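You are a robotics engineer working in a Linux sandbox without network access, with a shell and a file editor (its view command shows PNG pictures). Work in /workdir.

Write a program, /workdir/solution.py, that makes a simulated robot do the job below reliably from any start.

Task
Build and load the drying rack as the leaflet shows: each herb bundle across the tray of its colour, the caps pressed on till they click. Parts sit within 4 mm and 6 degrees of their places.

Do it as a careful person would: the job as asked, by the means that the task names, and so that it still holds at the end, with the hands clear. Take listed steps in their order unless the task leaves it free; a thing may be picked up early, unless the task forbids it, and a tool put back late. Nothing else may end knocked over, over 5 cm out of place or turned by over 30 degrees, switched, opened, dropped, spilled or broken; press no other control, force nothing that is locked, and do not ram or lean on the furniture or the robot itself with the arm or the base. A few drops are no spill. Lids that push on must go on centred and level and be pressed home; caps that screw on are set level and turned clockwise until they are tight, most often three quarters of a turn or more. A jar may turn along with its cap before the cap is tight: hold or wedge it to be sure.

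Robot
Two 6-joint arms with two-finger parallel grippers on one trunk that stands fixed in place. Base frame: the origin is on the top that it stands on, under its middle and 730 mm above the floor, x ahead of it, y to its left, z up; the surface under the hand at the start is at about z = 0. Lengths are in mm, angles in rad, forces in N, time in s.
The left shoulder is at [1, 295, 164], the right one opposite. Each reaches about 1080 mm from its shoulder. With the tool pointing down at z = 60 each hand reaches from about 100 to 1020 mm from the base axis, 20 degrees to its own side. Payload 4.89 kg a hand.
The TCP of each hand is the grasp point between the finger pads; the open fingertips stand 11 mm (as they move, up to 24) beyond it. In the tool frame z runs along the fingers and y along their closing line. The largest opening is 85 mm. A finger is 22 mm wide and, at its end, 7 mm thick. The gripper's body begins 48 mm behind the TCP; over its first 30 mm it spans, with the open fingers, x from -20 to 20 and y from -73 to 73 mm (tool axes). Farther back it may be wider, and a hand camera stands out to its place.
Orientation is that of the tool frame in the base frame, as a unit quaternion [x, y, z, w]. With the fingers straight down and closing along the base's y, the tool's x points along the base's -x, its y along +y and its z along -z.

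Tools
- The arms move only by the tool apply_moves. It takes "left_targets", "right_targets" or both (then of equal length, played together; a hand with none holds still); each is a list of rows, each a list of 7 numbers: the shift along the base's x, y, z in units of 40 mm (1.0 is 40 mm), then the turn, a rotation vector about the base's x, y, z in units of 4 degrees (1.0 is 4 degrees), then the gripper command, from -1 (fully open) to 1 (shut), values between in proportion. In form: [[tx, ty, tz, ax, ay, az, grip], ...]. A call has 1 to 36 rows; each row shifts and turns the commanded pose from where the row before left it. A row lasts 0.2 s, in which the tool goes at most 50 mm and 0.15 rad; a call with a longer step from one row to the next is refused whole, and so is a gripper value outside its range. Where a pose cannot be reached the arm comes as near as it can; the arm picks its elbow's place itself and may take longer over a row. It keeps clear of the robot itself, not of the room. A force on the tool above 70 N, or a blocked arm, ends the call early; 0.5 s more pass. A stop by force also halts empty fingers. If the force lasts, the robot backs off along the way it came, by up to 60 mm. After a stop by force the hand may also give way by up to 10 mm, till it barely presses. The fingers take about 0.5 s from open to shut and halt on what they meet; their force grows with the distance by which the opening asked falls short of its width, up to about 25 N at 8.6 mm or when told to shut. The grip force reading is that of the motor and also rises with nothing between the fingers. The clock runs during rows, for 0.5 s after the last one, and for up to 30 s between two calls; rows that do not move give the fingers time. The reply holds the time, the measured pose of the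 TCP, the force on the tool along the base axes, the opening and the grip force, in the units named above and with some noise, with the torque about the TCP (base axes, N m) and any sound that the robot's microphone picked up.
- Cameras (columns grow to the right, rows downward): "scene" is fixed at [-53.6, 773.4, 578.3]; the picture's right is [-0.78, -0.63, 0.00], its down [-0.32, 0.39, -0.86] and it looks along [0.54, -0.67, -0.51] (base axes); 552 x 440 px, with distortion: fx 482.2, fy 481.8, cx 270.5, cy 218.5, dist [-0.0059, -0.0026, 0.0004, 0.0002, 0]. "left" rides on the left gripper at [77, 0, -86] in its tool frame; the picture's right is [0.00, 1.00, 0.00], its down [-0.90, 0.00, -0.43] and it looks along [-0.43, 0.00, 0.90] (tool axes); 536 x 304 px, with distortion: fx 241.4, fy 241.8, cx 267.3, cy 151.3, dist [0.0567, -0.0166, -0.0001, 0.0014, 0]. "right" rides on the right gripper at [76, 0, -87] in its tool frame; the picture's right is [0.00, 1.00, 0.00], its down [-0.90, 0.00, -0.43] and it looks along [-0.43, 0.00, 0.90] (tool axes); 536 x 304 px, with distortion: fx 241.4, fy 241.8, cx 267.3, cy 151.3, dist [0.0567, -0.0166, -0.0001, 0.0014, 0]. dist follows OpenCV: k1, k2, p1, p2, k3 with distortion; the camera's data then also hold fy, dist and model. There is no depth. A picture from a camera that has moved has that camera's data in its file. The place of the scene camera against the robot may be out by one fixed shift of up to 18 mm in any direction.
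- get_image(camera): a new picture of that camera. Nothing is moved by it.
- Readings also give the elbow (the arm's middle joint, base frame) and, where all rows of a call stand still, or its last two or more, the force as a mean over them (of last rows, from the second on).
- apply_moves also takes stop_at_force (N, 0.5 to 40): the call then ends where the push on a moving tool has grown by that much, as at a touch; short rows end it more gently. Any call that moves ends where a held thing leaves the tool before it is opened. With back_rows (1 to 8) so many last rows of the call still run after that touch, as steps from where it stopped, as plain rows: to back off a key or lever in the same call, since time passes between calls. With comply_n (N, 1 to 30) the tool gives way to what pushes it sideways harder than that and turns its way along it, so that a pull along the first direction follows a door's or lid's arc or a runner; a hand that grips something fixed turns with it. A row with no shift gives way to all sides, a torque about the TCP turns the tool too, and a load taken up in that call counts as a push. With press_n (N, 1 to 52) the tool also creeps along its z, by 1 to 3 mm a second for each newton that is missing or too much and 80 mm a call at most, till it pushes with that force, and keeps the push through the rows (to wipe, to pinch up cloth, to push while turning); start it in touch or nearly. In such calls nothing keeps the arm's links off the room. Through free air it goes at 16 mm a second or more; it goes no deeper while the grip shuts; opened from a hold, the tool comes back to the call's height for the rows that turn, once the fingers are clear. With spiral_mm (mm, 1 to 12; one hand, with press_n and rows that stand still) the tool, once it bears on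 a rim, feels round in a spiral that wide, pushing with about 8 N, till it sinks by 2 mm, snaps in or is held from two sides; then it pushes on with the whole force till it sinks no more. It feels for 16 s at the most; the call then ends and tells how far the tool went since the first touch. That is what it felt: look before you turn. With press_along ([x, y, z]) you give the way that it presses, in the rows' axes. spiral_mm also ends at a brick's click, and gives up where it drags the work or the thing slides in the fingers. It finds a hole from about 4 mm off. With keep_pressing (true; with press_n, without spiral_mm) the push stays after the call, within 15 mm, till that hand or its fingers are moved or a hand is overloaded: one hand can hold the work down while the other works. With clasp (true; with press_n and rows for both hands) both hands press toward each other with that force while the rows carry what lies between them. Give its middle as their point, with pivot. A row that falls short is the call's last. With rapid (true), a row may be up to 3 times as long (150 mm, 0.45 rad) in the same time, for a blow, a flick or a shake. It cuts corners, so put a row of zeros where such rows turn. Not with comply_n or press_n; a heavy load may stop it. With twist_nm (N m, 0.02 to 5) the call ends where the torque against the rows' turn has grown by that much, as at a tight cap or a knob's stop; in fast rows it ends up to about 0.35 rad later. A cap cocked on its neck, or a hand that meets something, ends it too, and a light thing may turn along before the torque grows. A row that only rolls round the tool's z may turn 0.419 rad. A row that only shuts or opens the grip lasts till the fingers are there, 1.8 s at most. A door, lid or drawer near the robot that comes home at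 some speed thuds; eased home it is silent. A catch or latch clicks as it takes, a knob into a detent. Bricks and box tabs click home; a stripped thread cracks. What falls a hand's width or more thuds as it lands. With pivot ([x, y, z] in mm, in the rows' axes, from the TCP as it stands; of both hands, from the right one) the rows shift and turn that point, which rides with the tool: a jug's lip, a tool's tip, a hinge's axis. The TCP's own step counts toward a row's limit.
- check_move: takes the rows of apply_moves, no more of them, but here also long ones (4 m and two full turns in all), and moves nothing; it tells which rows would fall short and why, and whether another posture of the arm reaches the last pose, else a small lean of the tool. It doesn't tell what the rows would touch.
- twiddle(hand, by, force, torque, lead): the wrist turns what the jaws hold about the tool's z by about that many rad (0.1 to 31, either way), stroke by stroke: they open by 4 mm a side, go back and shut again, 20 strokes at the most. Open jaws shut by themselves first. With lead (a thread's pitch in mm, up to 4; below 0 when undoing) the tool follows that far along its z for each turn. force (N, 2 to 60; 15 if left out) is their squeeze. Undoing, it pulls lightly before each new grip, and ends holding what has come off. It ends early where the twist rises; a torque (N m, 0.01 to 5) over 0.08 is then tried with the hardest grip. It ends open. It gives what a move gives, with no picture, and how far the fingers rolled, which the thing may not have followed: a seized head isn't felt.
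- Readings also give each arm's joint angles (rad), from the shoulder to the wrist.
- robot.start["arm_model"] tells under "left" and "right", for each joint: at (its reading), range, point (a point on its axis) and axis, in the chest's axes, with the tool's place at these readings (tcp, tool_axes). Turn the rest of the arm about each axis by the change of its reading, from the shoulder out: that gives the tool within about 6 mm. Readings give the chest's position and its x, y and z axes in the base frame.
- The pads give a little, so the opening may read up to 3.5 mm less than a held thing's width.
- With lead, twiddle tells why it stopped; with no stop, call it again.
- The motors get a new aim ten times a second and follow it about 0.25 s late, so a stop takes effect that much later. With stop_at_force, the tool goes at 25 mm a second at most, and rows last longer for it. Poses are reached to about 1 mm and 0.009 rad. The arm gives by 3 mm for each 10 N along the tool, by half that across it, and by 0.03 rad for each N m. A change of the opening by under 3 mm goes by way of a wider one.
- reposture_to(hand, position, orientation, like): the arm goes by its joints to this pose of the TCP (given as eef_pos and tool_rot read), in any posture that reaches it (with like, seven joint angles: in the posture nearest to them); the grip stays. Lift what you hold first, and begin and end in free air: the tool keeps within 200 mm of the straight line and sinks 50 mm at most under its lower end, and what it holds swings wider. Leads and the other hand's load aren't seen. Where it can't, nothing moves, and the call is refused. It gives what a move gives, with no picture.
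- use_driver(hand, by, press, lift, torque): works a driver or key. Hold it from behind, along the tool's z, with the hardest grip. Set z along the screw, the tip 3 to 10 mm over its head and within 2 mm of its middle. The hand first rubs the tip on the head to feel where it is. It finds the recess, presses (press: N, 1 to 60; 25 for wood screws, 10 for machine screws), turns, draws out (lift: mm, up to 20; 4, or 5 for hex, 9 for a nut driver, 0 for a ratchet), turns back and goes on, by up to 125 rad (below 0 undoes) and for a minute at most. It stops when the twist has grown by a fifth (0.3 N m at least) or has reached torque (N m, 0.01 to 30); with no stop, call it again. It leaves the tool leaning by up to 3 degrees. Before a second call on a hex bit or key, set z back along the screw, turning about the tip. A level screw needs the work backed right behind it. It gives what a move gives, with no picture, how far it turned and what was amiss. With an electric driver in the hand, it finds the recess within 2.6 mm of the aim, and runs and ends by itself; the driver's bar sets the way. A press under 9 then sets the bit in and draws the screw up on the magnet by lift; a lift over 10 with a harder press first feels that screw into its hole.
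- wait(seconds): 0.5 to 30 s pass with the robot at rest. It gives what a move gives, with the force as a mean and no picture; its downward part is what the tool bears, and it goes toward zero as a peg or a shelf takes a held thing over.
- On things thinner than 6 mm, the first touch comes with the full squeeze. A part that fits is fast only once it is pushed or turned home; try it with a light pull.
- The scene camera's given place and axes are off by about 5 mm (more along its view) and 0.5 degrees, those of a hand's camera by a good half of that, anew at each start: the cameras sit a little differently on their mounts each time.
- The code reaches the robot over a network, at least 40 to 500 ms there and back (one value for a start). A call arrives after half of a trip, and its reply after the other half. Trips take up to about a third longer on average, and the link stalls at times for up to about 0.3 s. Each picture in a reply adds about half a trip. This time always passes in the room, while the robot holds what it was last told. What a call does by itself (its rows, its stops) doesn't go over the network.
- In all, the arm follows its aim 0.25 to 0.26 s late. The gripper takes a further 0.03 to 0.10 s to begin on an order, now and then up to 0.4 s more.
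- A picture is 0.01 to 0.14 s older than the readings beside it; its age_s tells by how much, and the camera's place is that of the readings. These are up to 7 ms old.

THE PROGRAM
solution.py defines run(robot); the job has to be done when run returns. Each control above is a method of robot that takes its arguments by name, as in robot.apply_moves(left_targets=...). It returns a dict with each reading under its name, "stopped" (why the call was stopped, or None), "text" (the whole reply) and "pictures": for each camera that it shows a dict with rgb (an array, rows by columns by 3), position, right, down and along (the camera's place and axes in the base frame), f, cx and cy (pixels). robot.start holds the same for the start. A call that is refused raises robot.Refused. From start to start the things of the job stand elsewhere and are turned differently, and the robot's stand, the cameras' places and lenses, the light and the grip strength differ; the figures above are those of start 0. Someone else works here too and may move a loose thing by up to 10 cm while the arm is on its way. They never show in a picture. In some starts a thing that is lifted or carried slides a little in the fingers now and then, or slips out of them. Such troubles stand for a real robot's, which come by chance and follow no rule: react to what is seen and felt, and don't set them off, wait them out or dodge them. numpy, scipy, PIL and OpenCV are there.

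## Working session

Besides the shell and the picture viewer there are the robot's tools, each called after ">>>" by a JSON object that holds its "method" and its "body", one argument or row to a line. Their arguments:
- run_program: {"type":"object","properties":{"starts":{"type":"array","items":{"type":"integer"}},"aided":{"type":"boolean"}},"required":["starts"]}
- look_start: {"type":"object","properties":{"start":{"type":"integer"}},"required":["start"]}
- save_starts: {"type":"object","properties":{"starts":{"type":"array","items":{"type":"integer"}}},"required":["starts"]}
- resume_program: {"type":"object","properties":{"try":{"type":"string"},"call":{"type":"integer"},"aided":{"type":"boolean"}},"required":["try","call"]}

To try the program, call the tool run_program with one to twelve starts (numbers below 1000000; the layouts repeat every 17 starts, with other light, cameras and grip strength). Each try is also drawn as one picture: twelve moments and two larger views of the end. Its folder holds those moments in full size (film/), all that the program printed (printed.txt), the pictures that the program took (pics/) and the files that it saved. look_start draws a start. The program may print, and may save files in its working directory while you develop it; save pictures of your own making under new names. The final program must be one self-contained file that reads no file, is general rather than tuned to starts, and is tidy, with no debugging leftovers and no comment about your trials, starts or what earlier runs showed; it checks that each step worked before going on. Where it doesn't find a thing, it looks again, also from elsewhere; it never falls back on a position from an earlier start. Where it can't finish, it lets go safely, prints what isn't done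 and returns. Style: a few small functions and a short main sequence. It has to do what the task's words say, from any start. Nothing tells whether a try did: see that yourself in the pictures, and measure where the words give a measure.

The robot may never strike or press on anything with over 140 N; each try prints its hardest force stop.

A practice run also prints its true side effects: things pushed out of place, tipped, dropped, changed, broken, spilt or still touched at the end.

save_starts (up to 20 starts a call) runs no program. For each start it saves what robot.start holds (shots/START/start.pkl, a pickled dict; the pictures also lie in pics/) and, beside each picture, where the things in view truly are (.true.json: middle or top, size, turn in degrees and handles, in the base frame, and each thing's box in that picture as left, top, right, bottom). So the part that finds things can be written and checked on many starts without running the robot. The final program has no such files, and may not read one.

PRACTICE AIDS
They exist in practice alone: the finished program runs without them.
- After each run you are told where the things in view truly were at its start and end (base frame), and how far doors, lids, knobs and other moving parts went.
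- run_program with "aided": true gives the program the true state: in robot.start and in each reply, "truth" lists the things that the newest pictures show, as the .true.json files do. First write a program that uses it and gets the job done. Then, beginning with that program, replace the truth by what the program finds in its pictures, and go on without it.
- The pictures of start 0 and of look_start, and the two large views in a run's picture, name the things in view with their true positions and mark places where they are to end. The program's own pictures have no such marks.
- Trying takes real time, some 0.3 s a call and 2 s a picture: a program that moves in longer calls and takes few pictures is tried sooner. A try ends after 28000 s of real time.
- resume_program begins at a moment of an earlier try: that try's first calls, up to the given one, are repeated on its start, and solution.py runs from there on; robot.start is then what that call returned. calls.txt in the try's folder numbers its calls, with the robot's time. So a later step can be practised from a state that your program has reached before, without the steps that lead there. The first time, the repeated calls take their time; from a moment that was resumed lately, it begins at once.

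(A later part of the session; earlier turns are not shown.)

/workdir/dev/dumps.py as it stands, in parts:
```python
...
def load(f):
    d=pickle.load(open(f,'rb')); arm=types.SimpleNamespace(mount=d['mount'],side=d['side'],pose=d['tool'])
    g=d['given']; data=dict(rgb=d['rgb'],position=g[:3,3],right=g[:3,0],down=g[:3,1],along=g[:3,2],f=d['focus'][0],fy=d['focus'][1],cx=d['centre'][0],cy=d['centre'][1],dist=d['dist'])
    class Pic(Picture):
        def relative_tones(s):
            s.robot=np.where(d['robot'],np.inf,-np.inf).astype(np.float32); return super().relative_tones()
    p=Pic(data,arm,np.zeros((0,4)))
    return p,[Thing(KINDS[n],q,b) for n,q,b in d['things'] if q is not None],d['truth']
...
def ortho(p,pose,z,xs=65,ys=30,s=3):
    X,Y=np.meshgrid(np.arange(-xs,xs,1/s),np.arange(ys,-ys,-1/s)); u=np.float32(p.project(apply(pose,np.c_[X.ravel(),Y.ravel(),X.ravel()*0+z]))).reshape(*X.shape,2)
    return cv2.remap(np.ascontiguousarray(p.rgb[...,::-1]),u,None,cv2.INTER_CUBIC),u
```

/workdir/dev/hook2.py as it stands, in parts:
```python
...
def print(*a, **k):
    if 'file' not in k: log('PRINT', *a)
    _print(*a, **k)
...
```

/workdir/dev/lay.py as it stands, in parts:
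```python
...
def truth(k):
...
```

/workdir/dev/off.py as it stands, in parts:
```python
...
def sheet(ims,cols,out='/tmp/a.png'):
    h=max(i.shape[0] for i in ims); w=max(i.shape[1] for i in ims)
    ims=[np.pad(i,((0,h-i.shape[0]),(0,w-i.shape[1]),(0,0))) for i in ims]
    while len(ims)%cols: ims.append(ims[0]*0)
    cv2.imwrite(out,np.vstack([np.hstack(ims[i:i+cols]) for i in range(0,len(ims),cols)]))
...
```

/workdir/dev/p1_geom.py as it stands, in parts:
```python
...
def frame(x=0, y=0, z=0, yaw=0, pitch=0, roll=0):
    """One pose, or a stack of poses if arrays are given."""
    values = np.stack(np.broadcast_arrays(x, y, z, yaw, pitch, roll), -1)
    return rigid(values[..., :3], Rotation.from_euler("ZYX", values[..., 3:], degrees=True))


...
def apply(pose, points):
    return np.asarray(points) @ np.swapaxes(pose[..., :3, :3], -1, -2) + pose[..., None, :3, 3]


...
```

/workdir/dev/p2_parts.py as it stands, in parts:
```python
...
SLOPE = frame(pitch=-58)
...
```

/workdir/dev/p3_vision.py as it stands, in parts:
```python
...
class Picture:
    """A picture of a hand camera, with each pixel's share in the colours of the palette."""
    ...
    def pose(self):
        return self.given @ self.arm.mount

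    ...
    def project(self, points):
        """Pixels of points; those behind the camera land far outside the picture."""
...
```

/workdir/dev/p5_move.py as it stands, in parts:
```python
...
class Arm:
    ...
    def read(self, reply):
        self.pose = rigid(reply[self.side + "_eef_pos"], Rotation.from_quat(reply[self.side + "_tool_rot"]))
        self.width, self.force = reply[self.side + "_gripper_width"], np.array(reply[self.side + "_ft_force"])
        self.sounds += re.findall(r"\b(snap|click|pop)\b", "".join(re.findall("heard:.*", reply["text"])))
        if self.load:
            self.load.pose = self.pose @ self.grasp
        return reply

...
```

```bash
cd /workdir/runs; ls 00[3-6]*/pics/*.png 00[3-6]*/*.p* | grep -v 000_ | tr '\n' ' '; ls /tmp/*.png | tr '\n' ' '
```

```text
003_start0/a0.pkl 003_start0/a1.pkl 003_start0/b0.pkl 003_start0/b1.pkl 003_start0/b2.pkl 003_start0/b3.pkl 003_start0/b4.pkl 003_start0/b5.pkl 003_start0/b6.pkl 003_start0/b7.pkl 003_start0/film.png 003_start0/pics/005_left.png 003_start0/pics/007_left.png 003_start0/pics/010_left.png 003_start0/pics/012_left.png 003_start0/pics/014_left.png 003_start0/pics/017_left.png 003_start0/pics/019_left.png 003_start0/pics/021_left.png 003_start0/pics/024_left.png 003_start0/pics/026_left.png 003_start0/pics/027_scene.png 003_start0/solution.py 004_start0/film.png 004_start0/l0.pkl 004_start0/l1.pkl 004_start0/l2.pkl 004_start0/l3.pkl 004_start0/l4.pkl 004_start0/l5.pkl 004_start0/l_foot0.pkl 004_start0/l_foot1.pkl 004_start0/l_lad0.pkl 004_start0/l_lad1.pkl 004_start0/l_lad2.pkl 004_start0/l_lad3.pkl 004_start0/l_lad4.pkl 004_start0/l_rail0.pkl 004_start0/l_sign0.pkl 004_start0/l_tray1.pkl 004_start0/l_tray2.pkl 004_start0/l_tray3.pkl 004_start0/pics/013_right.png 004_start0/pics/016_right.png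 004_start0/pics/020_right.png 004_start0/pics/024_right.png 004_start0/pics/028_right.png 004_start0/pics/032_right.png 004_start0/pics/034_right.png 004_start0/pics/037_right.png 004_start0/pics/041_right.png 004_start0/pics/047_left.png 004_start0/pics/051_left.png 004_start0/pics/054_left.png 004_start0/pics/058_left.png 004_start0/pics/062_left.png 004_start0/pics/066_left.png 004_start0/pics/070_left.png 004_start0/pics/072_left.png 004_start0/pics/074_left.png 004_start0/pics/077_left.png 004_start0/pics/081_left.png 004_start0/pics/083_left.png 004_start0/pics/085_left.png 004_start0/pics/088_left.png 004_start0/pics/090_left.png 004_start0/pics/095_left.png 004_start0/pics/097_left.png 004_start0/pics/101_left.png 004_start0/r0.pkl 004_start0/r1.pkl 004_start0/r2.pkl 004_start0/r3.pkl 004_start0/r4.pkl 004_start0/r_bun0.pkl 004_start0/r_cap0.pkl 004_start0/r_cap1.pkl 004_start0/r_tray0.pkl 004_start0/solution.py 005_start0/film.png 005_start0/pics/041_right.png 005_start0/pics/043_right.png 005_start0/pics/045_right.png 005_start0/pics/048_right.png 005_start0/pics/050_right.png 005_start0/pics/055_right.png 005_start0/pics/058_right.png 005_start0/pics/064_right.png 005_start0/pics/081_right.png 005_start0/pics/086_right.png 005_start0/r_after.pkl 005_start0/r_foot_above.pkl 005_start0/r_foot_in.pkl 005_start0/r_grip0.pkl 005_start0/r_grip10.pkl 005_start0/r_grip21.pkl 005_start0/r_grip40.pkl 005_start0/r_grip60.pkl 005_start0/solution.py 006_start0/film.png 006_start0/l_g0.pkl 006_start0/l_g1.pkl 006_start0/l_g2.pkl 006_start0/l_g3.pkl 006_start0/l_g4.pkl 006_start0/l_g5.pkl 006_start0/l_pole0.pkl 006_start0/l_pole1.pkl 006_start0/pics/064_right.png 006_start0/pics/066_left.png 006_start0/pics/069_right.png 006_start0/pics/070_left.png 006_start0/pics/072_right.png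 006_start0/pics/073_left.png 006_start0/pics/076_right.png 006_start0/pics/077_left.png 006_start0/pics/079_left.png 006_start0/pics/081_left.png 006_start0/pics/087_left.png 006_start0/pics/089_left.png 006_start0/r_x.pkl 006_start0/r_x1.pkl 006_start0/r_x2.pkl 006_start0/r_x3.pkl 006_start0/solution.py /tmp/a.png /tmp/b.png /tmp/c.png /tmp/caps0.png /tmp/caps1.png /tmp/caps10.png /tmp/caps11.png /tmp/caps12.png /tmp/caps13.png /tmp/caps14.png /tmp/caps15.png /tmp/caps16.png /tmp/caps2.png /tmp/caps3.png /tmp/caps4.png /tmp/caps5.png /tmp/caps6.png /tmp/caps7.png /tmp/caps8.png /tmp/caps9.png /tmp/m_left0.png /tmp/m_left1.png /tmp/m_left2.png /tmp/m_scene0.png /tmp/m_scene1.png /tmp/m_scene2.png 
```

```bash
cd /workdir/dev; cat > /tmp/t1.py <<'E'
exec(open('/workdir/dev/dumps.py').read())
import json
lp=pickle.load(open('/tmp/det0.pkl','rb'))[2][1]@SLOPE
best=[]
for f in glob.glob('/workdir/runs/003_start0/pics/*left.png'):
    j=json.load(open(f[:-3]+'json')); j['rgb']=cv2.imread(f)[...,::-1].copy()
    for k in ('position','right','down','along'): j[k]=np.array(j[k],float)
    p=Picture(j,types.SimpleNamespace(mount=np.eye(4),pose=None),np.zeros((0,4)))
    c=apply(lp,[(45,-155,0)])[0]; u=p.project(c)
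    if 30<u[0]<500 and 20<u[1]<280: best.append((norm(p.pose[:3,3]-c),p,f))
best.sort(key=lambda b:b[0]); print([(round(b[0]),b[2][-12:]) for b in best])
ims=[ortho(p,lp@frame(65,-105,0,-90),0,110,70,4)[0] for _,p,_ in best[:2]]
sheet(ims,2)
E
python3 /tmp/t1.py
```

```text
[(184, '024_left.png'), (235, '026_left.png'), (453, '000_left.png'), (491, '007_left.png')]
```

View /tmp/a.png

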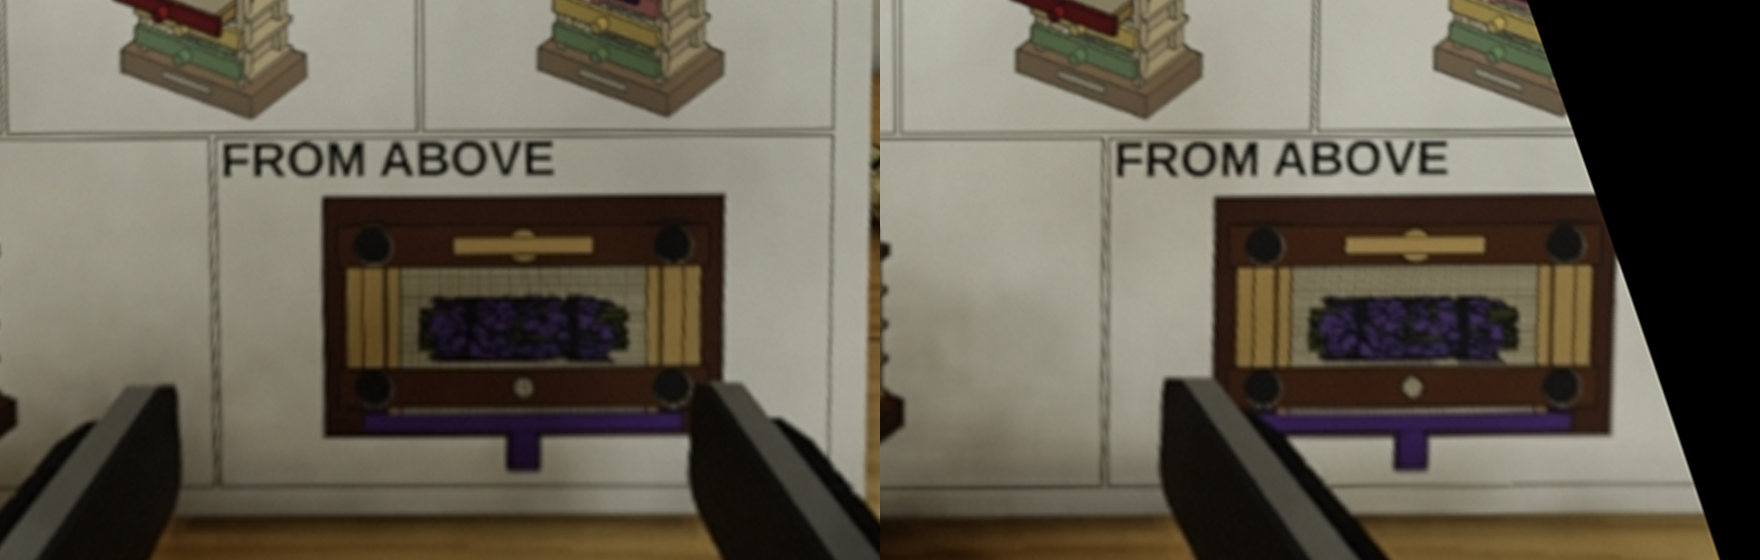

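```bash
cd /workdir/dev; cat >> /tmp/t1.py <<'E'
for im in ims:
    g=im.astype(float)
    for name,cols in (('panel',(440,490)),('knob',(514,534)),('cap',(366,378)),('bundle',(490,560))):
        off=0 if im is ims[0] else 10
        pr=g[:,cols[0]+off:cols[1]+off].mean(1); d=norm(np.sqrt(pr[4:])-np.sqrt(pr[:-4]),axis=1)
        pk=[i+2 for i in range(185,480) if d[i]==d[i-4:i+5].max() and d[i]>.5]
        if name=='panel': top=pk[0]; bot=[p for p in pk if 430<p<442][-1]; print(top,bot)
        print(name,np.round([58-(p-top)/(bot-top)*116 for p in pk],1))
sheet([cv2.resize(np.uint8(255*(i[380:480,330:720]/255.)**.5),None,fx=3,fy=3,interpolation=cv2.INTER_CUBIC) for i in ims],1)
E
python3 /tmp/t1.py; python3 -c "
import sys; sys.path.insert(0,'/workdir/dev')
from lay import truth
for t in truth(4):
    if t['name'].split()[0] in ('green','ladder','rack','top','drying'): print(t)"
```

```text
[(184, '024_left.png'), (235, '026_left.png'), (453, '000_left.png'), (491, '007_left.png')]
196 435
panel [ 58.   43.4  38.1  29.8  23.5   8.5  -8.  -10.9 -21.6 -25.5 -44.4 -47.8 -58. ]
knob [ 58.   42.   36.6  31.3  26.5  23.5   9.   -3.2  -6.6 -14.3 -21.6 -25.5 -30.8 -38.6 -44.4 -47.3 -54.6 -75. ]
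cap [ 57.   43.   26.5  22.6 -26.  -42.  -45.4 -48.3 -58.5]
bundle [ 58.   42.5  38.1  30.8  23.5   9.5  -3.2  -6.6 -13.8 -21.6 -25.5 -30.8 -38.6 -44.4 -47.3 -58.  -75.5]
196 436
panel [ 58.   43.   38.2  30.4  24.2   9.2 -10.2 -21.3 -24.2 -44.5 -47.8 -58. ]
knob [ 58.5  42.   37.2  31.4  27.1  24.7   9.2   5.3  -2.4  -6.8 -14.  -17.9 -20.8 -24.2 -29.5 -38.7 -44.  -47.4 -54.1 -73.9]
cap [ 58.   46.4  42.   23.2 -25.1 -41.6 -50.8 -58.5]
bundle [ 58.5  42.   38.2  30.9  24.7   9.2  -2.4  -7.2 -13.5 -20.8 -24.2 -30.9 -38.7 -44.  -47.4 -54.1 -58.  -74.4]
{'name': 'rack foot', 'centre': [397.0, 29.0, 16.0], 'size': [190.0, 116.0, 32.0], 'yaw': -87.0, 'tilt': 0, 'foot_top_z': [0.0, 32.0], 'box': [-7, -6, 117, 61]}
{'name': 'ladder side', 'centre': [438.0, 237.0, 121.0], 'size': [26.0, 90.0, 229.0], 'yaw': -90.0, 'tilt': 0, 'foot_top_z': [6.0, 235.0], 'box': [237, -2, 281, 138]}
{'name': 'top rail', 'centre': [489.0, 348.0, 6.0], 'size': [176.0, 20.0, 12.0], 'yaw': 4.0, 'tilt': 0, 'foot_top_z': [0.0, 12.0], 'box': [335, 3, 363, 144]}
{'name': 'ladder side', 'centre': [438.0, 173.0, 121.0], 'size': [26.0, 90.0, 229.0], 'yaw': -90.0, 'tilt': 0, 'foot_top_z': [6.0, 235.0], 'box': [101, -4, 221, 139]}
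{'name': 'top rail', 'centre': [473.0, 454.0, 6.0], 'size': [176.0, 20.0, 12.0], 'yaw': -134.0, 'tilt': 0, 'foot_top_z': [0.0, 12.0], 'box': [382, 6, 478, 120]}
{'name': 'green drying tray', 'centre': [148.0, -208.0, 12.0], 'size': [152.0, 116.0, 24.0], 'yaw': 41.0, 'tilt': 0, 'foot_top_z': [0.0, 24.0]}
{'name': 'drying sign', 'centre': [438.0, 303.0, 54.0], 'size': [66.0, 16.0, 66.0], 'yaw': 0.0, 'tilt': 0, 'foot_top_z': [21.0, 87.0], 'box': [313, 0, 340, 79]}
{'name': 'rack leaflet', 'centre': [632.0, 5.0, 133.0], 'size': [420.0, 193.0, 265.0], 'yaw': -90.0, 'tilt': 0, 'foot_top_z': [0.0, 265.0]}
```

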